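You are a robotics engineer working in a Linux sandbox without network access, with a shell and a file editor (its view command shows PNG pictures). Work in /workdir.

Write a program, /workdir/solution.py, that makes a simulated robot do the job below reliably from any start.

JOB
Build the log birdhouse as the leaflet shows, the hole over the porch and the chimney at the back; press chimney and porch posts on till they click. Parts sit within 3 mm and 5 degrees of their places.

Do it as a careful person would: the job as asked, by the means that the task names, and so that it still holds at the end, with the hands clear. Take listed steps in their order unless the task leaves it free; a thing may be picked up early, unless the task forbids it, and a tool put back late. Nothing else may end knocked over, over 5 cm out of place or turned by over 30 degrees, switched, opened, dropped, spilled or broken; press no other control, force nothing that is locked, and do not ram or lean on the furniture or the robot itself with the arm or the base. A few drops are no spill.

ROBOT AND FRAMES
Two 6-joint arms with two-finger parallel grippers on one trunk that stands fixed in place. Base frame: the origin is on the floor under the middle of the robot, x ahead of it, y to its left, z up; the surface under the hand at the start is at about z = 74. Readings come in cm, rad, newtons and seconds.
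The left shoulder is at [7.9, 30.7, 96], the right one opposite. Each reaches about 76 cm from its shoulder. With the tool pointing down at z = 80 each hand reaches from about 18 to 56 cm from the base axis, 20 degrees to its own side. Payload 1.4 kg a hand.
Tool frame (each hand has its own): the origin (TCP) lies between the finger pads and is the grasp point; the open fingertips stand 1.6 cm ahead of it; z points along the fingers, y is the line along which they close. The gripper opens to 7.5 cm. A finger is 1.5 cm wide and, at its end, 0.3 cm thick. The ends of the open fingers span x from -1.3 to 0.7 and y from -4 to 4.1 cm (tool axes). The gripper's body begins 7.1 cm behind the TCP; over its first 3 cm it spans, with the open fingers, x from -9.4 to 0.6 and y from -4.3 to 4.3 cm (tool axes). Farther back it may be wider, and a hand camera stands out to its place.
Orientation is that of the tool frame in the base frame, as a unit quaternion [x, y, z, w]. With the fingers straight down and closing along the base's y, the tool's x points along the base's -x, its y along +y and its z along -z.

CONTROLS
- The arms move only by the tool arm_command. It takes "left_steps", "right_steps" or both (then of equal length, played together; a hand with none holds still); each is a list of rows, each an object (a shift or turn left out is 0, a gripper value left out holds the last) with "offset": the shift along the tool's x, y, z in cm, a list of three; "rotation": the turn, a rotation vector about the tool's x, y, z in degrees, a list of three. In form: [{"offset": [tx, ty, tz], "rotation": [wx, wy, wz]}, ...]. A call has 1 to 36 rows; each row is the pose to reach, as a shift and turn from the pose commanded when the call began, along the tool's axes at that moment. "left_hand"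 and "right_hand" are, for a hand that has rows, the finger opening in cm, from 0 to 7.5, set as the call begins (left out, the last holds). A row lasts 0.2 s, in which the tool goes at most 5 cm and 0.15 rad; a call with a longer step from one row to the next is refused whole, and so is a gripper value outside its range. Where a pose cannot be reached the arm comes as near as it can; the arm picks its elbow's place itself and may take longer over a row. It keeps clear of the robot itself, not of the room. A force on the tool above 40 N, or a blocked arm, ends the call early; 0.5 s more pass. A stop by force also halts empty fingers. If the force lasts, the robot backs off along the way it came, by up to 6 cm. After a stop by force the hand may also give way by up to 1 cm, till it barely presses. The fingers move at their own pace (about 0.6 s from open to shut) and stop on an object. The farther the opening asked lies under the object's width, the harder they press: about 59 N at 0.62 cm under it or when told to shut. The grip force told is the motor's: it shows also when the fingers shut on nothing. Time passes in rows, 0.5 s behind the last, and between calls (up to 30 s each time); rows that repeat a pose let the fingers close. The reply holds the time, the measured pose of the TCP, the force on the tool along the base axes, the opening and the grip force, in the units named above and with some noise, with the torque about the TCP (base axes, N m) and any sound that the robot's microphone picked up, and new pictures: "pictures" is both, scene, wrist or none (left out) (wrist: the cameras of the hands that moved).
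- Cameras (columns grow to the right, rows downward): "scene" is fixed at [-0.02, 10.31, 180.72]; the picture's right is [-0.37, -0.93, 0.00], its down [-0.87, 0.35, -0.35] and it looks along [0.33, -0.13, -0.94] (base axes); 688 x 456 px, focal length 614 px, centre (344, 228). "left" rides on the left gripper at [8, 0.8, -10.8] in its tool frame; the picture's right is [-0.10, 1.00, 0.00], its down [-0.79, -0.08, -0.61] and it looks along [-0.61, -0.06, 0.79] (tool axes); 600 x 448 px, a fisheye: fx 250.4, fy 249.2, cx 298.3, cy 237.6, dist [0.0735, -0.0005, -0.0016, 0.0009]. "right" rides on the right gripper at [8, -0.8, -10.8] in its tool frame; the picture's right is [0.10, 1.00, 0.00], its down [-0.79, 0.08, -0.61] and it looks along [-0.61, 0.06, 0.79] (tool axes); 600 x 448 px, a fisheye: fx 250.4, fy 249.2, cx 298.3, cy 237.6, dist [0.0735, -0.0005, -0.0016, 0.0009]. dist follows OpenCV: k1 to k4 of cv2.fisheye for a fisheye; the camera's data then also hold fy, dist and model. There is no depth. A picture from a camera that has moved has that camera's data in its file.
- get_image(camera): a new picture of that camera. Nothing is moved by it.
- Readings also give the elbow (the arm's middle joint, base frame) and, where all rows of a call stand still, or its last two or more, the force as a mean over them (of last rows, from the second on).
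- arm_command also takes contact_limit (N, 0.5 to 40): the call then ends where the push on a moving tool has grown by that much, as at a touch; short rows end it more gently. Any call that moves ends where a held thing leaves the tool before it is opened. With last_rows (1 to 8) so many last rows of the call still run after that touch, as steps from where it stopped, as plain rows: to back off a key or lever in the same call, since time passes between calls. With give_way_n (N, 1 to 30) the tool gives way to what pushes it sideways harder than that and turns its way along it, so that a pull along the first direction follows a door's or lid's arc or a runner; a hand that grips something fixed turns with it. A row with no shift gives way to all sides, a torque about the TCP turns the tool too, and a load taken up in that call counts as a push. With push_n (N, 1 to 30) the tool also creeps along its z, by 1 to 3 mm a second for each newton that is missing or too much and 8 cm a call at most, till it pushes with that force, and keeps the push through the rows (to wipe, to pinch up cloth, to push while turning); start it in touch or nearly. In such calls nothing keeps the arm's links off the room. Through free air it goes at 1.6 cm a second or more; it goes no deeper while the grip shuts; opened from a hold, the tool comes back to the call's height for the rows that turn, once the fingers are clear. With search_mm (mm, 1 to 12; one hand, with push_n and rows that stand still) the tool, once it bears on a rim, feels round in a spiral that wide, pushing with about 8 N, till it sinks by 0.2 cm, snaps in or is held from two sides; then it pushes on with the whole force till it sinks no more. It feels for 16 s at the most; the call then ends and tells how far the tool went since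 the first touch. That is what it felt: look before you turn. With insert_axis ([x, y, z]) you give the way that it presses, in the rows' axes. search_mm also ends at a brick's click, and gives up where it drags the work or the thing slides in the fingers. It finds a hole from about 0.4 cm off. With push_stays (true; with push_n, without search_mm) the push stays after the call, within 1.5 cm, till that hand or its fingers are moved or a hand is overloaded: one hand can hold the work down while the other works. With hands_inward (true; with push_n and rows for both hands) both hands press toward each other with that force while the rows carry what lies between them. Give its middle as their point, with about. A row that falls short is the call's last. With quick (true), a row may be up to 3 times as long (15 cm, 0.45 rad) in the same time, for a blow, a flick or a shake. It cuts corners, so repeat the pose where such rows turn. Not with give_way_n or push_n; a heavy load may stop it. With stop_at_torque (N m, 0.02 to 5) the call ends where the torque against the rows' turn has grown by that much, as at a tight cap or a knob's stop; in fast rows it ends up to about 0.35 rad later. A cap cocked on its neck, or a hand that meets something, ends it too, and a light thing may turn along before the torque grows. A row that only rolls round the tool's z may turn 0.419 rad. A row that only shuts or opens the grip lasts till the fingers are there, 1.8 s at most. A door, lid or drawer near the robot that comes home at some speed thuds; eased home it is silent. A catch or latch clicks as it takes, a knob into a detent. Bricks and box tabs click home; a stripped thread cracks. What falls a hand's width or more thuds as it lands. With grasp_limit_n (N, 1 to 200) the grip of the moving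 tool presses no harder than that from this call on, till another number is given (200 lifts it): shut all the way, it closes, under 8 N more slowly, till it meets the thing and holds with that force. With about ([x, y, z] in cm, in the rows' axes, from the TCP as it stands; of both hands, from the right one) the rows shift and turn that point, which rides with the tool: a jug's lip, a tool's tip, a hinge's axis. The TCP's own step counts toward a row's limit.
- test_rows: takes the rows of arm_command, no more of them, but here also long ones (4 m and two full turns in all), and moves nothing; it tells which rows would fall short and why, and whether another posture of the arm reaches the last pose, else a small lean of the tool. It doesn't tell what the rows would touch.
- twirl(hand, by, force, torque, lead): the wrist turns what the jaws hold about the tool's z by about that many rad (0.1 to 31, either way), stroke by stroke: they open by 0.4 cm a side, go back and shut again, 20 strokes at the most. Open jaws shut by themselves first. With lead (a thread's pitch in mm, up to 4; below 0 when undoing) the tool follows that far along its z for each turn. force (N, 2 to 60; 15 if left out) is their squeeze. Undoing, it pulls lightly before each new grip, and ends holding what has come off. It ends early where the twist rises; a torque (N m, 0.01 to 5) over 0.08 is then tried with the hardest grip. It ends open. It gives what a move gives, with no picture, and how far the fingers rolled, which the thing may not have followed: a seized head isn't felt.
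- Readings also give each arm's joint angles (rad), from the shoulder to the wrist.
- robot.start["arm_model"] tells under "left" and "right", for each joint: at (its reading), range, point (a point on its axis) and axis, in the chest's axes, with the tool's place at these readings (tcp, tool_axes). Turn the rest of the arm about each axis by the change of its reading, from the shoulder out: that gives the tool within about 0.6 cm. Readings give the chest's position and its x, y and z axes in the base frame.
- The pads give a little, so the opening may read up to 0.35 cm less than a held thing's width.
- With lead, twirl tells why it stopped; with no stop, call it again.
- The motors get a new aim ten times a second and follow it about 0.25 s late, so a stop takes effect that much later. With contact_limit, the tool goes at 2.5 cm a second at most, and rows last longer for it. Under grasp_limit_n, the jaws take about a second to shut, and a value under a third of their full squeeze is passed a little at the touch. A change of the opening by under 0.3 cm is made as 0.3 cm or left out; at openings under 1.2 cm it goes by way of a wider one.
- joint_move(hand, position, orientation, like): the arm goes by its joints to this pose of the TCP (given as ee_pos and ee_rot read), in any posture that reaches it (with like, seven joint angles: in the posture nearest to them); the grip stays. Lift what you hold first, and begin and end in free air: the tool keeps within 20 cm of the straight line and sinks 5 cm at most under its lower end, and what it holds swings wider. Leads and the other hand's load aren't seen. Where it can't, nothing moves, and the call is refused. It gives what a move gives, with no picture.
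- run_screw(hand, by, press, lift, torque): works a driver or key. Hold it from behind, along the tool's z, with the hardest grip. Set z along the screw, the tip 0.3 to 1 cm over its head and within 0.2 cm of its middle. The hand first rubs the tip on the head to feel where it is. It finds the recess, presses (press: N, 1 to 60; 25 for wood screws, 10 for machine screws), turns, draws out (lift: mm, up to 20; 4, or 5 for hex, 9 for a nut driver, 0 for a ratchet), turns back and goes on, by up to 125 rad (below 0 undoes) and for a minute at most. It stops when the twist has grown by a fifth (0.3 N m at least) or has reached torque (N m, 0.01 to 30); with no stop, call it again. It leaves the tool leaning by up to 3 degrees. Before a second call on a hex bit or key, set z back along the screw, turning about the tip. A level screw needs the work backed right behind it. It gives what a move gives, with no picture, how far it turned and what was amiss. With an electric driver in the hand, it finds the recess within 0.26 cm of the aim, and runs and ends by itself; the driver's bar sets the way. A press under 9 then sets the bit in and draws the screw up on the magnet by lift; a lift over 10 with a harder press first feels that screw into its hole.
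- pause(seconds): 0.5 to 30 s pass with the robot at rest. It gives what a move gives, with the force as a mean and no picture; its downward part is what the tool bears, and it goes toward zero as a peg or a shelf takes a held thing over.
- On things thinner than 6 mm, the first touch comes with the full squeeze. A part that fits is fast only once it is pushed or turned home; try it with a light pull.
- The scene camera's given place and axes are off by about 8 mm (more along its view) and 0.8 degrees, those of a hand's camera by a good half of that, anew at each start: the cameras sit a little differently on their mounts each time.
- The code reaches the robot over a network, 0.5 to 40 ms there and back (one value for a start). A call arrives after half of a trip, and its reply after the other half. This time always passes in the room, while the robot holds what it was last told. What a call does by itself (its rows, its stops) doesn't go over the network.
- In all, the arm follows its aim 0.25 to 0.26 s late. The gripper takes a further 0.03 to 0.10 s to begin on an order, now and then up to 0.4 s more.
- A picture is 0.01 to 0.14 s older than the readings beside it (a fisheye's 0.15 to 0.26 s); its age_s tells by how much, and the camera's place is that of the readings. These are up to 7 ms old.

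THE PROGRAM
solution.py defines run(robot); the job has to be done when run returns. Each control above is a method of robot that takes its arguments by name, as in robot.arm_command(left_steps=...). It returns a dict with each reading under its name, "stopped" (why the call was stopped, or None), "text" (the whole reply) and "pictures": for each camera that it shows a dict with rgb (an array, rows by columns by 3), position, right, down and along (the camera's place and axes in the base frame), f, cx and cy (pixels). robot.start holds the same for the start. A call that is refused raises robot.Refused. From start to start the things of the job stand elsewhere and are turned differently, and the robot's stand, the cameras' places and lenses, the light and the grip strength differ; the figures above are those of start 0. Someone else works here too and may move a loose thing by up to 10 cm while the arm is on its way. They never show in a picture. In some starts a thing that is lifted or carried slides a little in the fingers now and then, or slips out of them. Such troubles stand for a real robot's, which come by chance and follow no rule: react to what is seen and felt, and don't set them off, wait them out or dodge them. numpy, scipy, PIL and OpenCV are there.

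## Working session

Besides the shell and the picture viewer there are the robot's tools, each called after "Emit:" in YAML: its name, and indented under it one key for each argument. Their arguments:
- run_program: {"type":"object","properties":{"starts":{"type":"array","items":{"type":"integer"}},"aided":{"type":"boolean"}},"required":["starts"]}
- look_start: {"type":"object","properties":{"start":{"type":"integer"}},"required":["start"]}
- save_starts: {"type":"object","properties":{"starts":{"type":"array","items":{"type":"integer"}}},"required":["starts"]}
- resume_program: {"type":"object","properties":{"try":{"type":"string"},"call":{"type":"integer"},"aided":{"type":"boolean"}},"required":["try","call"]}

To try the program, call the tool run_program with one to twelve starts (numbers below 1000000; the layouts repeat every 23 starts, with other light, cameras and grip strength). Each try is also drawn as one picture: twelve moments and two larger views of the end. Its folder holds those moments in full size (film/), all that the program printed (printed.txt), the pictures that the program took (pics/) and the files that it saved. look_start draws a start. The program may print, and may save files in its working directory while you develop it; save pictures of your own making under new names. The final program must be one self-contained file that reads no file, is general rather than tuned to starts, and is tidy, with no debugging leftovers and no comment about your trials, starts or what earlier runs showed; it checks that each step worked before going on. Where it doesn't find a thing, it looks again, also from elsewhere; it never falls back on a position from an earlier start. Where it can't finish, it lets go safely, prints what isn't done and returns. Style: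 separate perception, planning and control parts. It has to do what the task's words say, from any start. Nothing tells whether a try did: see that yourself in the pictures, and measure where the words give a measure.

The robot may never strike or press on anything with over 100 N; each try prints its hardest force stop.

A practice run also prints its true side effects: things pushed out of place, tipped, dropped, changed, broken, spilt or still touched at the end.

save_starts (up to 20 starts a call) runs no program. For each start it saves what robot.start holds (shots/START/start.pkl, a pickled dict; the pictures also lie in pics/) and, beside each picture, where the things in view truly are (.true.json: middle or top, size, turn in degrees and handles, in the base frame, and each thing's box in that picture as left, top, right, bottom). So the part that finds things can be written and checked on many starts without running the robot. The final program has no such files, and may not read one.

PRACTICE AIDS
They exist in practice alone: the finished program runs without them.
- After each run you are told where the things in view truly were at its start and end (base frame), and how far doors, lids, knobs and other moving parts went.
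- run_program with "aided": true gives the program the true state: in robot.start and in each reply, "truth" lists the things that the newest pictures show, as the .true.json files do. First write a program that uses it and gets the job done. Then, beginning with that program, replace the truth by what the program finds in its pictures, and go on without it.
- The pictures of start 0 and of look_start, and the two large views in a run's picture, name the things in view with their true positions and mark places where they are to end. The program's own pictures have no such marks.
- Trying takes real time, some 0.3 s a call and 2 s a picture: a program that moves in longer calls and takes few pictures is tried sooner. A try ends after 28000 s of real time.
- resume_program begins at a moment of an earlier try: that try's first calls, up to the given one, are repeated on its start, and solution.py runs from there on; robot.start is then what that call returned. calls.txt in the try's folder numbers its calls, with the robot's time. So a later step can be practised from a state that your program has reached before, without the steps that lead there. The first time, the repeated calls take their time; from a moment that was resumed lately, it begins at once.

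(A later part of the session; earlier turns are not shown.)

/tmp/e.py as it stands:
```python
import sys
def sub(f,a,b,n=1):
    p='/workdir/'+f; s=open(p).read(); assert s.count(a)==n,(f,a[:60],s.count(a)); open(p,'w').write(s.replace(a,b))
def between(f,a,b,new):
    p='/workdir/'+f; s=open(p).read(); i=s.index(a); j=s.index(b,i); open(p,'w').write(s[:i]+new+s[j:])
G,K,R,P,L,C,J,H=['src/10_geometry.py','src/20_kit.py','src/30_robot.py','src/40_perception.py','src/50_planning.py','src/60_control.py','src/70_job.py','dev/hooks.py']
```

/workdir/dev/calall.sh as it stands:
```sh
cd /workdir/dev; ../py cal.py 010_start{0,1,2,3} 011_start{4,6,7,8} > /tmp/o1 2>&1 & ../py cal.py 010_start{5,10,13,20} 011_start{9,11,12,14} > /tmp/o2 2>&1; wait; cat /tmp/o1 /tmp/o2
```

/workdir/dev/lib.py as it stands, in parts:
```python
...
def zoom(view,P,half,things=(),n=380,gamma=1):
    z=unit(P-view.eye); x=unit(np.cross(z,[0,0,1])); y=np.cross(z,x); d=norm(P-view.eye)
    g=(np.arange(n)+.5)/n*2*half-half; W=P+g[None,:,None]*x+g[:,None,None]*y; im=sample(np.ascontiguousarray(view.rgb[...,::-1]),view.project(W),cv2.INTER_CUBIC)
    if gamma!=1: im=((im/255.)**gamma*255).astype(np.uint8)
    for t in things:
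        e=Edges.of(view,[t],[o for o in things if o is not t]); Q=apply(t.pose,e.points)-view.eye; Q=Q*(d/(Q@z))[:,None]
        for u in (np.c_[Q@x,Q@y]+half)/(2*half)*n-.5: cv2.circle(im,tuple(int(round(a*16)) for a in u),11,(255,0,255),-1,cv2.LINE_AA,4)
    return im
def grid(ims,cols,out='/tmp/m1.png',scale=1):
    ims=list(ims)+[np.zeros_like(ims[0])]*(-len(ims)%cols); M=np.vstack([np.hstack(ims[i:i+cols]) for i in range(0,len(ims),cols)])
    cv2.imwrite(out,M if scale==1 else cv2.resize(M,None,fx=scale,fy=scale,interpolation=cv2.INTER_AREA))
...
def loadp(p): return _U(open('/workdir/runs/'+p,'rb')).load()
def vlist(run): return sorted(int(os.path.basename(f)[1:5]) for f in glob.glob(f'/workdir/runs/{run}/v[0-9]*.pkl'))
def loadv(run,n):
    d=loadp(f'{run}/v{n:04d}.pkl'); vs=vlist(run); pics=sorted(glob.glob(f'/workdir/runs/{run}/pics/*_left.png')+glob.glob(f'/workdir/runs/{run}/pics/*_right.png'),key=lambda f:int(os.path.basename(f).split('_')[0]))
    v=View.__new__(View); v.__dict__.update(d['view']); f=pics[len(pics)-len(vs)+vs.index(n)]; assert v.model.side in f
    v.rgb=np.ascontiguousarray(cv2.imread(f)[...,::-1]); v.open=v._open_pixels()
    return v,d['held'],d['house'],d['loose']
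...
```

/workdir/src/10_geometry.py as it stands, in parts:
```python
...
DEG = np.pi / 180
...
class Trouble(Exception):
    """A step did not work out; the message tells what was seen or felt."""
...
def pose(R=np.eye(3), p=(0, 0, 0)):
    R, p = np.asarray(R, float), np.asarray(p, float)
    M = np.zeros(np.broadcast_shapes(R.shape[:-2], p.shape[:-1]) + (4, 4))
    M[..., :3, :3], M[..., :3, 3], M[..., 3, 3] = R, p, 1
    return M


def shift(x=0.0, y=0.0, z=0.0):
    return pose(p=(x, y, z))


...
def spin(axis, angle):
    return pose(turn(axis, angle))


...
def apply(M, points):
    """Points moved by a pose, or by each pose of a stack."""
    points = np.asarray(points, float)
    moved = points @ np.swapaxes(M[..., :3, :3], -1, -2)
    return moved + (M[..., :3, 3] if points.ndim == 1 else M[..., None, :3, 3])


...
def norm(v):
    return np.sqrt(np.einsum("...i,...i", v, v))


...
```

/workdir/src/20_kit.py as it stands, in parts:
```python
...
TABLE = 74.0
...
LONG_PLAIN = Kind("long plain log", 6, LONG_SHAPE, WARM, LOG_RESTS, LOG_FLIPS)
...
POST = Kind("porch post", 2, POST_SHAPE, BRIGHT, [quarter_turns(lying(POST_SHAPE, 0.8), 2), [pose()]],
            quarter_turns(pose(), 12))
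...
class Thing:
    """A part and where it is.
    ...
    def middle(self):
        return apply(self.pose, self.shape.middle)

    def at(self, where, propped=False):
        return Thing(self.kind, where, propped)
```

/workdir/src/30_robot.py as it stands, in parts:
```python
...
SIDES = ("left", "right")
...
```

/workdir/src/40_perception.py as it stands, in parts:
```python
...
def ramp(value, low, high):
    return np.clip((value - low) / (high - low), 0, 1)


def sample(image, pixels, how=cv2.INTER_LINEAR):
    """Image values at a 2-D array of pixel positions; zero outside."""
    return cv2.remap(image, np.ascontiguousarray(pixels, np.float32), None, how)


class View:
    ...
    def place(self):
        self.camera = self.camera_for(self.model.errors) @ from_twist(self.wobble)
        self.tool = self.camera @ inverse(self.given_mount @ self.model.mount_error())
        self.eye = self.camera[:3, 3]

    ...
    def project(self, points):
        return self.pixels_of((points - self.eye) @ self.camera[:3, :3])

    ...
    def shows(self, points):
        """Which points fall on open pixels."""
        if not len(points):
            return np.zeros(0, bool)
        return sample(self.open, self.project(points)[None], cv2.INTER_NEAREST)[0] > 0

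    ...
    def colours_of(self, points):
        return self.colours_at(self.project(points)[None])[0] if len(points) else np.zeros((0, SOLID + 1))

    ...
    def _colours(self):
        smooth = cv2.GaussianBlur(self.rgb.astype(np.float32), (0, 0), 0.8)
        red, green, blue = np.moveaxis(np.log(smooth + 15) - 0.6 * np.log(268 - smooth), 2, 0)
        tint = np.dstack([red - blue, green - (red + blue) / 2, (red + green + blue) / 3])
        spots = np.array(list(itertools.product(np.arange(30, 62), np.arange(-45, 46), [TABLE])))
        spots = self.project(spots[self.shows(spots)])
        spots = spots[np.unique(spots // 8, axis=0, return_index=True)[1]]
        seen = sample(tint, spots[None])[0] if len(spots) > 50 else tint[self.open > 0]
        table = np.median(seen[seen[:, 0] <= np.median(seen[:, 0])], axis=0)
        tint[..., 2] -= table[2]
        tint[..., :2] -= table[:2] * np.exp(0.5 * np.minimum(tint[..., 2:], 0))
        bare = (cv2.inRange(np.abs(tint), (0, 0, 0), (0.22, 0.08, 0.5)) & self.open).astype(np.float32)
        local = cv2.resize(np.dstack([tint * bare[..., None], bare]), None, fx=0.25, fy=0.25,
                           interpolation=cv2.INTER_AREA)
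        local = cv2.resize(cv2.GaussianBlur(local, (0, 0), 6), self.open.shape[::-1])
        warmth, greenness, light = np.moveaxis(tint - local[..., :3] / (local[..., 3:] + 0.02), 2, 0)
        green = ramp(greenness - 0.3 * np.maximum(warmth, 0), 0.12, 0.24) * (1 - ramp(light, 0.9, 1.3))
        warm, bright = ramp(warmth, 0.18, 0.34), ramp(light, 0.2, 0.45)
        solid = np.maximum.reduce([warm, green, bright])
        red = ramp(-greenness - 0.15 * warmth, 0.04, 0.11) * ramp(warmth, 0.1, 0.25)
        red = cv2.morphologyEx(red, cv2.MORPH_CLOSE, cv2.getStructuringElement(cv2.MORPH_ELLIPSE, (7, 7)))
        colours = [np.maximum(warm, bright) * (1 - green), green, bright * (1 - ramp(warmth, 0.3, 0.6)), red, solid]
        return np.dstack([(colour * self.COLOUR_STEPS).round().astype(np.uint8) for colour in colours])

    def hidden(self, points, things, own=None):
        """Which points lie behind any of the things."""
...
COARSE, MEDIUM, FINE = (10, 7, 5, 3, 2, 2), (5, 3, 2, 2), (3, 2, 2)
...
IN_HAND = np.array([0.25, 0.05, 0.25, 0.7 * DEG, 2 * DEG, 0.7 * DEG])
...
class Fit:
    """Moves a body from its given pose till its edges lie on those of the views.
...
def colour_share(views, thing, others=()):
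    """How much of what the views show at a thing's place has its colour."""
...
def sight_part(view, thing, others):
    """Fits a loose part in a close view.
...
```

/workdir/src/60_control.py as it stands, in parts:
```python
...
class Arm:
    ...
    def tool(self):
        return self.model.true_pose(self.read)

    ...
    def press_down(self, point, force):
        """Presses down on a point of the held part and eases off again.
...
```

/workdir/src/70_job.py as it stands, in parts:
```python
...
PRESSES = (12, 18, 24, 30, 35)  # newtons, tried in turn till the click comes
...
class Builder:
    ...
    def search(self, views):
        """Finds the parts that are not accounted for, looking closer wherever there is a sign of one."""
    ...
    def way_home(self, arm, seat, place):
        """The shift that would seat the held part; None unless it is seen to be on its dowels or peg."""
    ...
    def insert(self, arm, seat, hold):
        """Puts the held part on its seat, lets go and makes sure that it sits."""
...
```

```bash
cd /workdir; W=130 ./show 037_start60 739 1349 "part porch|part chim|sway|glide|settle|held sup|house sup|TEST|pressed False" | cut -c1-150 | awk '/misfit/{printf "%s ", $0; next} {print}' | sed 's/\[[0-9]*\] misfit/m/g' | awk '/press [0-9]/{sub(/\[ ?[0-9.]+ +-?[0-9.]+ +[0-9.]+ *\]$/,""); printf "%s ", $0; next} {print}' | cut -c1-330
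```

```text
[739] SEAT 17 sup 0.76/133 [] [-0.01 0.28 0.32 -0.59 -0.16 0.05]
m [0.34 0.19] [801] find 20 views {'porch post': 2} found 0 doubt [('porch post', [15.0, -28.0], 0.39), ('porch post', [14.0, -49.0], 0.34), ('p
[801] look_at [ 15.26 -27.92 74.8 ] (22,)
[807] find 22 views {'porch post': 2} found 0 doubt [('porch post', [76.0, 5.0], 0.47), ('porch post', [77.0, -49.0], 0.4), ('porc
[807] look_at [62.34 38.78 75. ] (22,)
[815] find 24 views {'porch post': 2} found 1 doubt [('porch post', [76.0, 5.0], 0.47), ('porch post', [77.0, -49.0], 0.4), ('porc
[815] look_at [43.01 43.83 75. ] (22,)
[821] find 26 views {'porch post': 1} found 0 doubt [('porch post', [76.0, 5.0], 0.47), ('porch post', [77.0, -49.0], 0.4), ('porc
[821] look_at [ 33.4 -52.4 75. ] (22,)
[829] find 28 views {'porch post': 1} found 0 doubt [('porch post', [76.0, 5.0], 0.47), ('porch post', [77.0, -49.0], 0.4), ('porc
[829] look_at [ 73.14 -49.18 74.8 ] (22,)
[833] find 29 views {'porch post': 1} found 0 doubt [('porch post', [76.0, 5.0], 0.47), ('porch post', [79.0, -51.0], 0.37), ('por
[833] TROUBLE Trouble a porch post is not found
[905] find 22 views {'porch post': 1} found 0 doubt [('porch post', [78.0, 4.0], 0.48), ('porch post', [78.0, -49.0], 0.38), ('por
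[905] look_at [43.3 44. 75. ] (22,)
[913] find 24 views {'porch post': 1} found 0 doubt [('porch post', [78.0, 4.0], 0.48), ('porch post', [78.0, -49.0], 0.38), ('por
[913] look_at [ 69.59 -37.18 74.8 ] (22,)
[913] find 24 views {'porch post': 1} found 0 doubt [('porch post', [78.0, 4.0], 0.48), ('porch post', [78.0, -49.0], 0.38), ('por
[913] look_at [ 33.58 -52.34 75. ] (22,)
[921] find 26 views {'porch post': 1} found 0 doubt [('porch post', [78.0, 4.0], 0.48), ('porch post', [78.0, -49.0], 0.38), ('por
[921] look_at [ 18.41 -40.27 74.8 ] (22,)
[927] find 28 views {'porch post': 1} found 0 doubt [('porch post', [78.0, 4.0], 0.48), ('porch post', [78.0, -49.0], 0.38), ('por
[927] look_at [ 67.99 -49.16 74.8 ] (22,)
[930] find 29 views {'porch post': 1} found 0 doubt [('porch post', [78.0, 4.0], 0.48), ('porch post', [14.0, -40.0], 0.41), ('por
[930] look_at [ 52.4 -52.98 75. ] (22,)
[933] find 30 views {'porch post': 1} found 0 doubt [('porch post', [78.0, 4.0], 0.48), ('porch post', [14.0, -40.0], 0.41), ('por
[933] look_at [ 17.59 -48.15 74.8 ] (22,)
[940] find 32 views {'porch post': 1} found 0 doubt [('porch post', [20.0, -2.0], 0.51), ('porch post', [78.0, 4.0], 0.48), ('porc
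[940] look_at [20.4 -2.42 74.8 ] (22,)
[947] find 34 views {'porch post': 1} found 0 doubt [('porch post', [78.0, 4.0], 0.48), ('porch post', [68.0, -49.0], 0.42), ('por
[947] TROUBLE Trouble a porch post is not found
[1019] find 22 views {'porch post': 1} found 0 doubt [('porch post', [77.0, -50.0], 0.35), ('porch post', [18.0, -55.0], 0.4), ('p
[1019] look_at [43.18 44.12 75. ] (22,)
[1027] find 24 views {'porch post': 1} found 0 doubt [('porch post', [77.0, -50.0], 0.35), ('porch post', [18.0, -55.0], 0.4), ('p
[1027] look_at [ 69.52 -37.25 74.8 ] (22,)
[1027] find 24 views {'porch post': 1} found 0 doubt [('porch post', [77.0, -50.0], 0.35), ('porch post', [18.0, -55.0], 0.4), ('p
[1027] look_at [ 33.58 -52.34 75. ] (22,)
[1035] find 26 views {'porch post': 1} found 0 doubt [('porch post', [18.0, -39.0], 0.43), ('porch post', [77.0, -50.0], 0.35), ('
[1035] look_at [ 18.49 -38.59 74.8 ] (22,)
[1041] find 28 views {'porch post': 1} found 1 doubt []
[1041] pick porch post left [42.9 43. ] up 0.0 pitch -40 w1.6/3.3 c2.5
[1051] insert 18 left [ 35.5 -10.3] up 1.0 pitch 50 w1.6/3.3 c0.6
[1053] probe 0.2
m [0.2 0.29] [1066] press 12  m [0.23 0.29] [1069] press 18  m [0.24 0.28] [1072] press 24  m [0.29 0.3 ] [1075] press 30  m [0.29 0.3 ] [1079] press 35  [1083] probe 0.5
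m [0.61 1.4 ] [1096] probe 0.2
m [0.37 0.35] [1105] press 12  m [0.4 0.33] [1108] press 18  m [0.4 0.33] [1111] press 24  m [0.42 0.35] [1114] press 30  m [0.44 0.33] [1118] press 35  [1122] probe -0.1
m [0.35 1.34] [1132] probe 0.35
m [0.23 0.45] [1145] press 12  m [0.34 0.39] [1148] press 18  m [0.31 0.35] [1151] press 24  m [0.33 0.35] [1154] press 30  m [0.34 0.35] [1158] press 35  [1162] TROUBLE Trouble the porch post does not go on
[1165] set_down left [32. 16.] up 0.0 pitch -28 w1.6/3.3 c0.3
[1173] pick porch post left [32.1 15.8] up 0.0 pitch -35 w1.6/3.3 c0.4
[1181] insert 18 left [35.9 -9.9] up 1.0 pitch 55 w1.6/3.3 c0.2
[1183] probe 0.75
[1184] TROUBLE HouseMoved the house does not look as expected
[1186] look_at [42.77 -3.71 77. ] (30,)
[1195] insert 18 left [35.2 -9.9] up 1.0 pitch 55 w1.5/3.2 c0.2
[1199] probe 0.75
m [0.27 1.21] [1213] probe 0.05
m [0.19 0.17] [1221] press 12  [1223] cmd left 20 {} w 1.46 F [-2.7, 2.2, 2.1] heard: snap
[1223] pressed True [34.27 -9.35 78.49]
[1226] SEAT 18 sup 0.81/100 [] [ 0.04 -0.02 -0.04 -0.05 0.17 -0.02]
m [0.04 0.01] [1226] pick porch post left [61.5 38. ] up 0.0 pitch 49 w1.6/3.3 c2.6
[1235] set_down left [ 30. -20.] up 0.0 pitch 49 w1.6/3.3 c0.1
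[1244] pick porch post right [ 30.1 -20. ] up 0.0 pitch -35 w1.6/3.3 c0.3
[1254] insert 19 right [33.9 0.3] up 1.0 pitch 55 w1.6/3.3 c0.2
[1256] probe 0.2
[1257] TROUBLE HouseMoved the house does not look as expected
[1259] look_at [42.28 -3.72 77. ] (30,)
[1268] insert 19 right [33.8 -0.1] up 1.0 pitch 55 w1.6/3.3 c0.2
[1272] probe 0.2
m [0.62 0.88] [1281] probe 0.5
m [0.65 0.17] [1290] press 12  m [0.72 0.19] [1293] press 18  m [0.72 0.16] [1296] press 24  m [0.79 0.17] [1299] press 30  m [0.73 0.17] [1302] press 35  [1306] probe 0.2
[1311] TROUBLE Trouble the porch post has slid too far in the hand
[1314] set_down right [ 30. -26.] up 0.0 pitch -15 w1.6/3.3 c0.2
[1322] pick porch post right [ 29.7 -26. ] up 0.0 pitch -35 w1.6/3.3 c0.3
[1330] insert 19 right [33.8 0.1] up 1.0 pitch 55 w1.6/3.3 c3.7
[1332] probe 0.2
m [0.24 0.1 ] [1342] press 12  [1344] cmd right 20 {} w 1.48 F [-3.6, -3.2, 3.1] heard: snap
[1344] pressed True [33.14 -0.71 78.42]
[1347] SEAT 19 sup 0.66/100 [] [-0.02 -0.02 0.07 -0.02 0.33 -0.01]
m [0.04 0.08] [1349] END todo 0
```

```bash
cd /workdir; cat > /tmp/t.py <<'EOF'
from lib import *
run='037_start60'; vs=vlist(run); print([n for n in vs if 805<n<825 or 905<n<915 or 1019<n<1030])
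ims=[]
for n in [n for n in vs if 815<n<=821 or 905<n<=913 or 1019<n<=1027 or 1041<n<1048]:
    v,h,house,loose=loadv(run,n); p=np.array([43,43.5,74.8]); ims.append(zoom(v,p,7,[],200,.7))
    best=max((sight_part(v,Thing(POST,shift(*p[:2],TABLE)@spin(Z,a*DEG)@POST.rests[0][0]),[]) for a in range(0,180,30)),key=lambda f:f.support)
    t=Thing(POST,best.pose); print(n,round(best.support,2),best.count,t.middle,t.pose[:3,Z],round(colour_share([v],t),2),v.colours_of(t.middle[None]))
grid(ims,7)
EOF
./py /tmp/t.py
```

```text
[807, 812, 815, 818, 821, 910, 913, 1024, 1027]
818 0.89 103 [42.91 42.97 74.97] [ 0.37 -0.93  0.  ] 0.45 [[1.   0.   0.05 0.   1.  ]]
821 0.86 110 [42.96 42.81 74.81] [ 0.35 -0.94  0.  ] 0.6 [[1.   0.   0.76 0.   1.  ]]
910 0.91 103 [42.89 42.98 74.97] [ 0.36 -0.93  0.  ] 0.32 [[1. 0. 0. 0. 1.]]
913 0.77 110 [42.89 42.85 74.83] [ 0.34 -0.94  0.  ] 0.61 [[1.  0.  0.9 0.  1. ]]
1024 0.9 104 [42.93 42.97 74.97] [ 0.37 -0.93  0.  ] 0.62 [[1.   0.   0.46 0.   1.  ]]
1027 0.8 110 [43.01 42.83 74.81] [ 0.34 -0.94  0.  ] 0.55 [[1.   0.   0.74 0.   1.  ]]
1046 0.91 106 [42.77 43.17 75.01] [ 0.38 -0.92  0.  ] 0.72 [[1.   0.   0.62 0.   1.  ]]
```

View /tmp/m1.png

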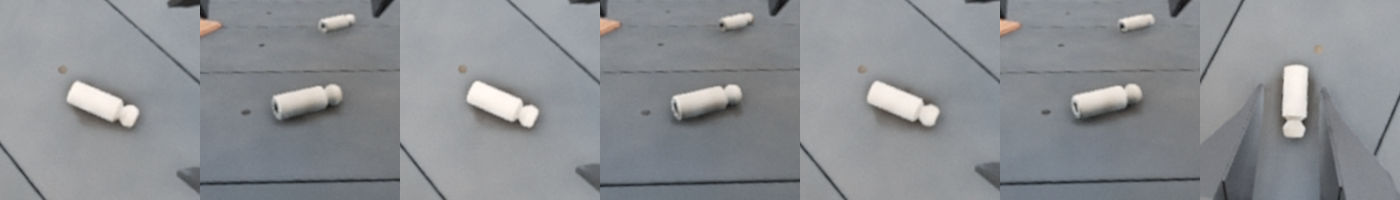

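```bash
cd /workdir; cat > /tmp/t.py <<'EOF'
from lib import *
import inspect
def raw(v,pts):
    smooth=cv2.GaussianBlur(v.rgb.astype(np.float32),(0,0),0.8); return sample(smooth,v.project(pts)[None])[0]
def w(c): 
    f=np.log(c+15)-0.6*np.log(268-c); p=np.log(c+15); return np.array([f[0]-f[2],p[0]-p[2],f.mean()])
spots=np.array(list(itertools.product(np.arange(30,62),np.arange(-45,46),[TABLE])))
def table(v):
    s=raw(v,spots[v.shows(spots)]); k=np.log(s[:,0]+15)-np.log(s[:,2]+15); return np.median(s[k<=np.median(k)],axis=0)
for run in sorted(glob.glob('/workdir/runs/03[67]_start*')):
    run=os.path.basename(run)
    try: cks=sorted(glob.glob(f'/workdir/runs/{run}/ck*.pkl')); b,_=loadp(f'{run}/'+os.path.basename(cks[0]))
    except Exception as e: continue
    posts=[t.middle for t in b.loose if t.kind is POST] or [np.array([43,43,74.8]),np.array([61.5,38,74.8])]
    wood=[t.middle+(0,0,1) for t in b.loose if t.kind is LONG_PLAIN]
    P=[];Wd=[]
    for n in vlist(run)[2:24]:
        v,*_=loadv(run,n); v.model=b.models[SIDES.index(v.model.side)]; v.wobble=np.zeros(6); v.place(); T=w(table(v))
        for pts,out in((posts,P),(wood,Wd)):
            for p in pts:
                if norm(p-v.eye)<36 and v.shows(p[None])[0] and not v.hidden(p[None]+(0,0,.3),[t for t in b.loose if norm(t.middle-p)>2])[0]:
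                    c=raw(v,p[None]+(0,0,.3))[0]; out.append(np.r_[w(c)-T,c])
    P=np.array(P);Wd=np.array(Wd); P=P[P[:,2]>0.3]; Wd=Wd[Wd[:,2]>0.3]
    print(run,len(P),'post warm',np.percentile(P[:,0],[50,90]),'plain',np.percentile(P[:,1],[50,90]),np.median(P[:,3:],0).round(),'| wood warm',np.percentile(Wd[:,0],[10,50]),'plain',np.percentile(Wd[:,1],[10,50]))
EOF
./py /tmp/t.py
```

```text
036_start50 2 post warm [0.17 0.22] plain [0.14 0.15] [241. 242. 244.] | wood warm [0.92 1.09] plain [0.44 0.51]
036_start55 6 post warm [0.29 0.4 ] plain [0.06 0.11] [253. 247. 246.] | wood warm [1.08 1.19] plain [0.45 0.49]
036_start56 5 post warm [0.16 0.17] plain [-0.03 -0.02] [253. 247. 242.] | wood warm [0.92 1.08] plain [0.2  0.25]
036_start57 6 post warm [-0.09 -0.06] plain [-0.04 -0.02] [254. 254. 254.] | wood warm [0.89 1.15] plain [0.21 0.28]
037_start58 2 post warm [0.03 0.08] plain [0.14 0.15] [244. 250. 251.] | wood warm [0.95 1.03] plain [0.4  0.47]
037_start59 2 post warm [0.25 0.29] plain [0.12 0.14] [220. 218. 213.] | wood warm [0.91 1.04] plain [0.42 0.46]
037_start60 3 post warm [0.43 0.47] plain [0.04 0.09] [249. 238. 228.] | wood warm [0.99 1.09] plain [0.36 0.44]
037_start61 1 post warm [-0.09 -0.09] plain [0.01 0.01] [225. 230. 234.] | wood warm [0.89 0.97] plain [0.37 0.42]
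037_start62 3 post warm [0.23 0.24] plain [0.15 0.16] [188. 187. 185.] | wood warm [0.77 0.85] plain [0.47 0.49]
037_start63 8 post warm [0.07 0.13] plain [0.07 0.09] [236. 237. 237.] | wood warm [0.86 0.97] plain [0.41 0.44]
```

```bash
cd /workdir; cat > /tmp/p.py <<'EOF'
from e import *
sub(P,"bright * (1 - ramp(warmth, 0.3, 0.6)), red, solid]","bright * (1 - ramp(warmth, 0.5, 0.75)), red, solid]")
EOF
cd /tmp && python3 p.py; cd /workdir; cat > /tmp/t.py <<'EOF'
from lib import *
ims=[]
for run,ns,seat in (('037_start60',(1060,1066,1079,1105,1221),18),('037_start60',(1277,1281,1290,1302,1342),19),('037_start62',(804,809,823,848,853),19)):
    vs=vlist(run)
    for n in ns:
        n=max(k for k in vs if k<=n); v,h,house,loose=loadv(run,n); part=h.at(v.tool@h.pose)
        im=zoom(v,apply(part.pose,np.array([0,0,1.6])),4.2,[],280,.7); cv2.putText(im,f'{run[-2:]} {n}',(3,14),0,.5,(0,255,255),1); ims.append(im)
grid(ims,5)
EOF
./py /tmp/t.py
```

```text
(no output)
```

View /tmp/m1.png

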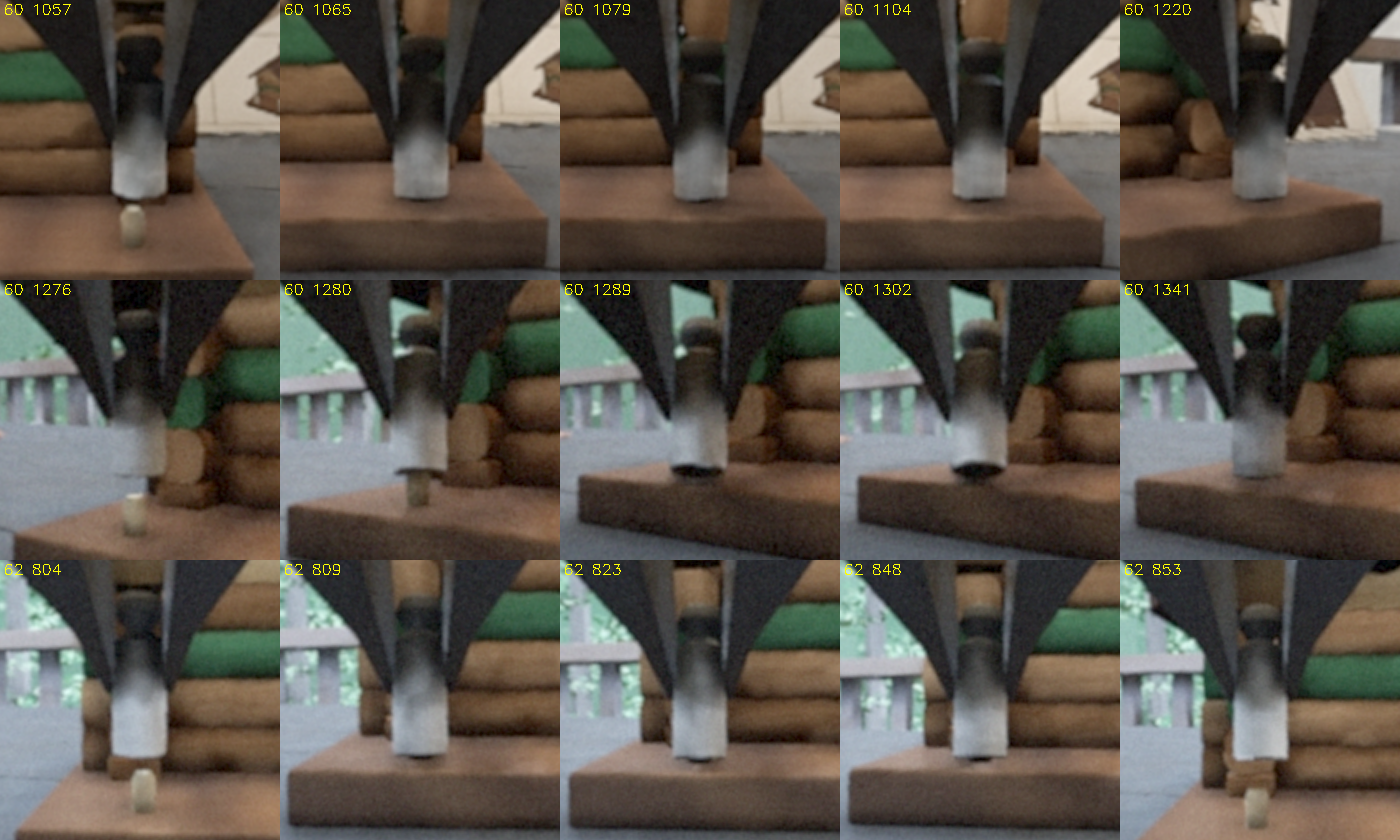

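```bash
cd /workdir; cat > /tmp/t.py <<'EOF'
from lib import *
for run,ns,seat in (('037_start60',(1054,1057,1065,1079,1084,1104,1123,1200,1220),18),('037_start60',(1273,1276,1280,1282,1289,1302,1333,1341),19),('037_start62',(745,762,801,804,809,823,829,848,853),19)):
    vs=vlist(run)
    for n in ns:
        n=max(k for k in vs if k<=n); v,h,house,loose=loadv(run,n); pads=v.tool@shift(z=0.8); out=[]
        cur=np.degrees(np.arcsin(h.pose[Z,Z]))
        for a in range(-20,36,5):
            start=v.tool@shift(z=0.8)@spin(Y,a*DEG)@shift(z=-0.8)@h.pose
            f=Fit([v],[h.at(start)],(),IN_HAND*(1,1,1,1,0.4,1),MEDIUM,pads,restarts=6,enough=0.95); out.append(f.support*100)
        print(run[-2:],n,round(cur),' '.join('%3d'%x for x in out),' best',range(-20,36,5)[int(np.argmax(out))])
EOF
./py /tmp/t.py
```

```text
60 1054 -40  59  62  64  64  60  60  63  58  56  55  47  24  best -5
60 1057 -40  64  67  61  60  55  58  67  64  61  58  50  31  best 10
60 1065 -40  41  43  51  57  53  53  60  64  66  67  63  35  best 25
60 1079 -40  42  49  52  55  51  54  61  62  60  60  46  36  best 15
60 1084 -39  47  51  60  61  56  56  63  60  60  60  41  31  best 10
60 1104 -39  47  54  55  55  51  55  58  65  64  61  41  36  best 15
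60 1123 -38  43  55  62  63  57  59  64  62  62  53  37  28  best 10
60 1200 -35  56  63  69  66  68  73  69  60  56  52  34  27  best 5
60 1220 -35  50  53  57  58  59  63  61  59  54  49  31  29  best 5
60 1273 -35  39  48  47  44  48  47  44  43  44  26  23  21  best -15
60 1276 -35  42  42  39  35  39  39  38  32  36  25  30  21  best -20
60 1280 -35  42  43  50  51  49  57  55  52  56  46  42  31  best 5
60 1282 -35  59  52  58  59  60  69  75  77  74  47  48  52  best 15
60 1289 -34  38  38  51  53  45  38  48  48  57  49  35  22  best 20
60 1302 -34  34  41  46  46  42  41  31  35  53  46  44  36  best 20
60 1333 -35  36  37  34  30  31  32  33  33  33  28  24  20  best -15
60 1341 -35  37  43  46  43  47  57  57  54  48  28  24  23  best 5
62 745 -35  42  46  47  54  61  59  54  56  52  31  31  27  best 0
62 762 -34  50  55  50  54  61  58  56  54  51  30  29  28  best 0
62 801 -35  40  42  56  57  64  62  61  63  61  44  41  36  best 0
62 804 -35  51  60  60  58  69  69  62  64  65  44  38  31  best 0
62 809 -35  36  42  56  56  62  62  62  65  69  45  39  34  best 20
62 823 -33  49  57  53  55  61  57  59  58  56  37  31  29  best 0
62 829 -33  53  57  55  55  61  56  57  70  66  36  26  27  best 15
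62 848 -33  57  54  52  55  61  60  60  58  44  40  35  39  best 0
62 853 -32  45  47  46  50  52  54  55  66  43  35  29  21  best 15
```

```bash
cd /workdir; cat > /tmp/t.py <<'EOF'
import glob,re,os
for f in sorted(glob.glob('/workdir/runs/0[23]*/log.txt')):
    run=f.split('/')[-2]
    if run<'027': continue
    out='';seat=None
    for l in open(f):
        m=re.search(r'insert (\d+) (\w+).*pitch (\d+)',l)
        if m:
            seat=int(m[1]); 
            if seat>=17: out+=f' |{seat}{m[2][0]}{m[3]}:'
            first=False
        if seat is None or seat<17: continue
        m=re.search(r'probe (\S+)',l)
        if m: out+=f' p{m[1]}'; first=True
        m=re.search(r'misfit \[\s*(\S+)\s+(\S+)\s*\]',l)
        if m and first: out+=f'({float(m[1]):.2f},{float(m[2]):.2f})'; first=False
        m=re.search(r'press (\d+)',l)
        if m: force=m[1]
        if 'pressed True' in l: out+=f'={force}'; seat=None
        if 'pressed False' in l and force=='35': out+='JAM'
        if 'SEAT' in l and seat: out+='=c'; seat=None
    if out: print(run[:3],run[9:],out)
EOF
./py /tmp/t.py
```

```text
027 13  |17l55: p0.2(0.15,0.38)=18 |18l55: p0.2(0.11,0.20)=12 |19l55: p0.2(0.00,0.21)=18
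027 14  |17l55: p0.2(0.21,0.43)=12 |18l55: p0.2(0.05,0.19)=12 |19r55: p0.2(0.06,0.19)=12
027 17  |17r55: p0.2(0.73,1.36) p0.5(0.25,1.25) p0.2(0.17,0.38)=12 |18l60: p0.2(0.01,0.20)=18 |19l60: p0.2(0.11,0.24)=18
027 18  |17r55: p0.2(0.19,0.58)=12 |18r55: p0.2 |18r55: p0.2(0.14,0.18)=12 |19r55: p0.2 |19r55: p0.2(0.87,1.25) p0.5 |19r55: p0.5 |19r55: p0.5(0.38,0.34)=12
027 19  |17r55: p0.2(0.13,0.48)=12 |18r55: p0.2 |18r55: p0.2(0.06,0.21)=12 |19l60: p0.2(0.16,0.19)=12
027 20  |17r55: p0.2(0.83,1.37) p0.5(0.12,1.40) p0.2(0.38,1.37) p-0.1(0.20,0.50)=18 |18l60: p0.2(0.08,0.19)=18 |19r55: p0.2
027 21  |17r55: p0.2(0.04,0.22)=12 |18l55: p0.2(0.30,1.23) p0.5(0.29,1.24) p0.2(0.05,0.17)=18 |19r55: p0.2(0.08,0.18)=18
027 22  |17l55: p0.2(0.13,0.37)=18 |18r55: p0.2(0.08,0.18)=12 |19l55: p0.2(0.06,0.19)=12
027 8  |17l55: p0.2 |17r50: p0.2(0.07,0.45)=18 |18l55: p0.2(0.10,0.18)=12 |19l60: p0.2(0.12,0.18)=12
028 7  |17l50: p0.2(0.26,1.30) p0.5(0.45,1.23) p0.2(0.10,1.28) p-0.1(0.64,1.33) p0.35(0.30,0.55)=18 |18r55: p0.2(0.06,0.19)=12 |19r55: p0.2(0.11,0.22)=12
029 26  |17l60: p0.2(0.18,0.47)=24 |18l55: p0.2 |18l56: p0.2(0.05,0.17)=18 |19l60: |19l60: |19l60: p0.2(0.33,0.25)=18
031 37  |17l55: p0.2(0.24,0.24)=18 |18l55: p0.2(0.53,1.24) p0.5(0.58,1.26) p0.2(0.09,0.20)=18 |19r55: p0.2(0.10,0.18)=12
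036 50  |17r55: p0.2(0.12,0.50)=18 |18r55: p0.2(0.03,0.20)=12 |19l60: p0.2(0.06,0.20)=18
036 55  |17r55: p0.2(0.17,0.58)=18 |18r55: p0.2(0.05,0.20)=18 |19r55: p0.2(0.04,0.19)=12
036 56  |17r55: p0.2(0.16,0.51)=12 |18r60: p0.2(0.11,0.19)=18 |19r55: p0.2(0.77,0.73) p0.5 |19r55: p0.5(0.42,0.25)=12
036 57  |17r55: p0.2(0.14,0.70)=18 |18l60: p0.2(0.11,0.19)=18 |19l60: p0.2(0.06,0.20)=18
037 58  |17r65: p0.2(0.32,0.58)=18 |18l55: p0.2(0.05,0.18)=18 |19r55: p0.2(0.14,0.17)=12
037 59  |17l55: p0.2(0.16,0.31)=12 |18l60: p0.2(0.21,0.22)=18 |19l60: p0.2(0.13,0.21)=12
037 60  |17l50: p0.2(0.17,1.10) p0.5(0.49,1.14) p0.2(0.17,0.27)=18 |18l50: p0.2(0.20,0.29)JAM p0.5(0.61,1.40) p0.2(0.37,0.35)JAM p-0.1(0.35,1.34) p0.35(0.23,0.45)JAM |18l55: p0.75 |18l55: p0.75(0.27,1.21) p0.05(0.19,0.17)=12 |19r55: p0.2 |19r55: p0.2(0.62,0.88) p0.5(0.65,0.17)JAM p0.2 |19r55: p0.2(0.24,0.10)=12
037 62  |17r55: p0.2(0.04,0.39)=12 |18l55: p0.2 |18l55: p0.2(0.31,1.28) p0.5(0.37,1.28) p0.2(0.06,0.18)=18 |19r55: p0.2(0.24,0.30)JAM p0.5(0.49,0.32)JAM p0.2 |19l55: p0.2 |19l55: p0.2(0.21,0.22)=12
037 63  |17r55: p0.2(0.05,0.51)=18 |18l55: p0.2(0.10,0.20)=12 |19r55: p0.2(0.07,0.20)=18
```

```bash
cd /workdir; cat > /tmp/p.py <<'EOF'
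from e import *
between(J,'''        """Presses the part down harder and harder while''','''    def insert(self''','''        """Presses the part down harder and harder till it clicks; False if it is seen to be off its peg."""
        for force in PRESSES:
            if not arm.clicked:
                if force > PRESSES[0] and self.way_home(arm, seat, place) is None:
                    return False
                arm.press_down((arm.read @ arm.held.pose)[:3, 3], force)
        if not arm.clicked:
            raise Trouble(f"the {seat.kind.name} does not click and needs a new grip")
        return True

''')
EOF
cd /tmp && python3 p.py; cd /workdir; ./build dev 037_start61/ck0347.pkl
```

```text
3091 solution.py
```

Emit:
resume_program:
  try: "037_start61"
  call: 347

```text
start 61: the program ran to its end; ended at 1186 s after 403 calls; force stops 0; side effects: none; picture: runs/038_start61/film.png
truly, at the start (base frame, cm): birdhouse floor middle [55.0, 2.8, 79.4], turned -90.0 degrees; long plain log middle [45.2, 15.7, 75.0], turned 6.0 degrees; long plain log middle [62.4, 14.8, 75.0], turned 3.0 degrees; short plain log middle [48.7, -11.2, 75.0], turned -6.0 degrees; short plain log middle [45.2, -17.6, 75.0], turned 2.0 degrees; long plain log middle [44.8, 21.3, 75.0], turned 2.0 degrees; long plain log middle [62.5, 20.5, 75.0], turned 0.0 degrees; short green log middle [40.8, -22.0, 75.0], turned 1.0 degrees; short green log middle [40.6, -38.1, 75.0], turned -14.0 degrees; long green log middle [44.5, 26.2, 75.0], turned 1.0 degrees; long green log middle [62.5, 30.5, 75.0], turned 0.0 degrees; short plain log middle [46.4, -26.8, 75.0], turned -1.0 degrees; short plain log middle [46.0, -31.6, 75.0], turned 173.0 degrees; long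 plain log middle [44.5, 30.5, 75.0], turned 0.0 degrees; long plain log middle [62.5, 25.5, 75.0], turned 0.0 degrees; gable with a hole middle [44.5, 34.9, 77.7], turned 4.0 degrees
truly, at the end (base frame, cm): birdhouse floor middle [47.7, 1.5, 79.4], turned -78.0 degrees; long plain log middle [45.9, 1.1, 76.6], turned -79.0 degrees; short plain log middle [49.0, 7.4, 77.6], turned 12.0 degrees; short plain log middle [48.9, 7.3, 81.6], turned 12.0 degrees; long plain log middle [54.1, 2.8, 76.6], turned -79.0 degrees; long plain log middle [45.9, 1.1, 78.6], turned -79.0 degrees; short green log middle [48.9, 7.3, 79.6], turned 12.0 degrees; short green log middle [51.1, -3.4, 79.6], turned 12.0 degrees; long green log middle [54.2, 2.8, 80.6], turned -78.0 degrees; long green log middle [45.9, 1.1, 80.6], turned 101.0 degrees; short plain log middle [51.1, -3.4, 77.6], turned 12.0 degrees; short plain log middle [51.1, -3.4, 81.6], turned -168.0 degrees; long plain log middle [45.9, 1.2, 82.6], turned -79.0 degrees; long plain log middle [54.1, 2.8, 78.6], turned -79.0 degrees; gable with a hole middle [45.9, 1.2, 87.2], turned -78.0 degrees; birdhouse roof middle [50.1, 2.0, 88.7], turned -79.0 degrees
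Setback: a porch post is not where it was.
The birdhouse is built.
todo 0 calls 750 cpu 78
```

```bash
cd /workdir; ./build dev -; bash dev/calall.sh > /tmp/cal_new2.txt; for f in /tmp/cal_new.txt /tmp/cal_new2.txt; do echo $f; grep -E "^   .*[0-9]+$" $f | grep -v -E "resid|leads" | grep -oE "pp\([^)]*\)| [0-9]+$" | tr '\n' ' ' | sed 's/  \([0-9]*\) / [\1]\n/g' | paste - - ; done
```

```text
3091 solution.py
/tmp/cal_new.txt
pp(21,36 0.86) pp(28,39 0.89) [20]	pp(34,42 0.85) pp(71,36 0.76) [19]
pp(40,32 0.91) pp(30,37 0.84) [20]	pp(40,39 0.82) pp(26,26 0.85) [20]
pp(45,52 0.89) pp(66,42 0.85) [20]	pp(59,54 0.84) pp(64,45 0.87) [20]
pp(59,40 0.87) pp(64,32 0.80) [20]	pp(29,26 0.81) pp(45,39 0.82) [19]
pp(34,33 0.88) pp(28,0 0.91) [20]	pp(24,18 0.85) [19]
pp(57,41 0.85) pp(50,37 0.78) [20]	pp(41,43 0.88) pp(56,49 0.79) [20]
pp(50,42 0.87) pp(43,45 0.87) [20]	pp(50,35 0.91) pp(38,40 0.86) [20]
pp(67,40 0.83) pp(37,49 0.87) [20]	pp(43,43 0.83) pp(62,38 0.78) [20]
/tmp/cal_new2.txt
pp(21,36 0.86) pp(28,39 0.89) [20]	pp(34,42 0.85) pp(71,36 0.76) [19]
pp(30,37 0.84) pp(40,32 0.91) [20]	pp(40,39 0.82) pp(26,26 0.85) [20]
pp(45,52 0.89) pp(66,42 0.85) [20]	pp(59,54 0.84) pp(64,45 0.87) [20]
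pp(59,40 0.87) pp(64,32 0.80) [20]	pp(29,26 0.81) pp(45,39 0.86) [19]
pp(34,33 0.88) pp(28,0 0.91) [20]	pp(24,18 0.85) pp(62,44 0.85) [20]
pp(57,41 0.85) pp(50,37 0.78) [20]	pp(41,43 0.88) pp(56,49 0.78) [20]
pp(50,42 0.87) pp(43,45 0.87) [20]	pp(50,35 0.91) pp(38,40 0.86) [20]
pp(67,40 0.83) pp(37,49 0.87) [20]	pp(43,43 0.83) pp(62,38 0.78) [20]
```

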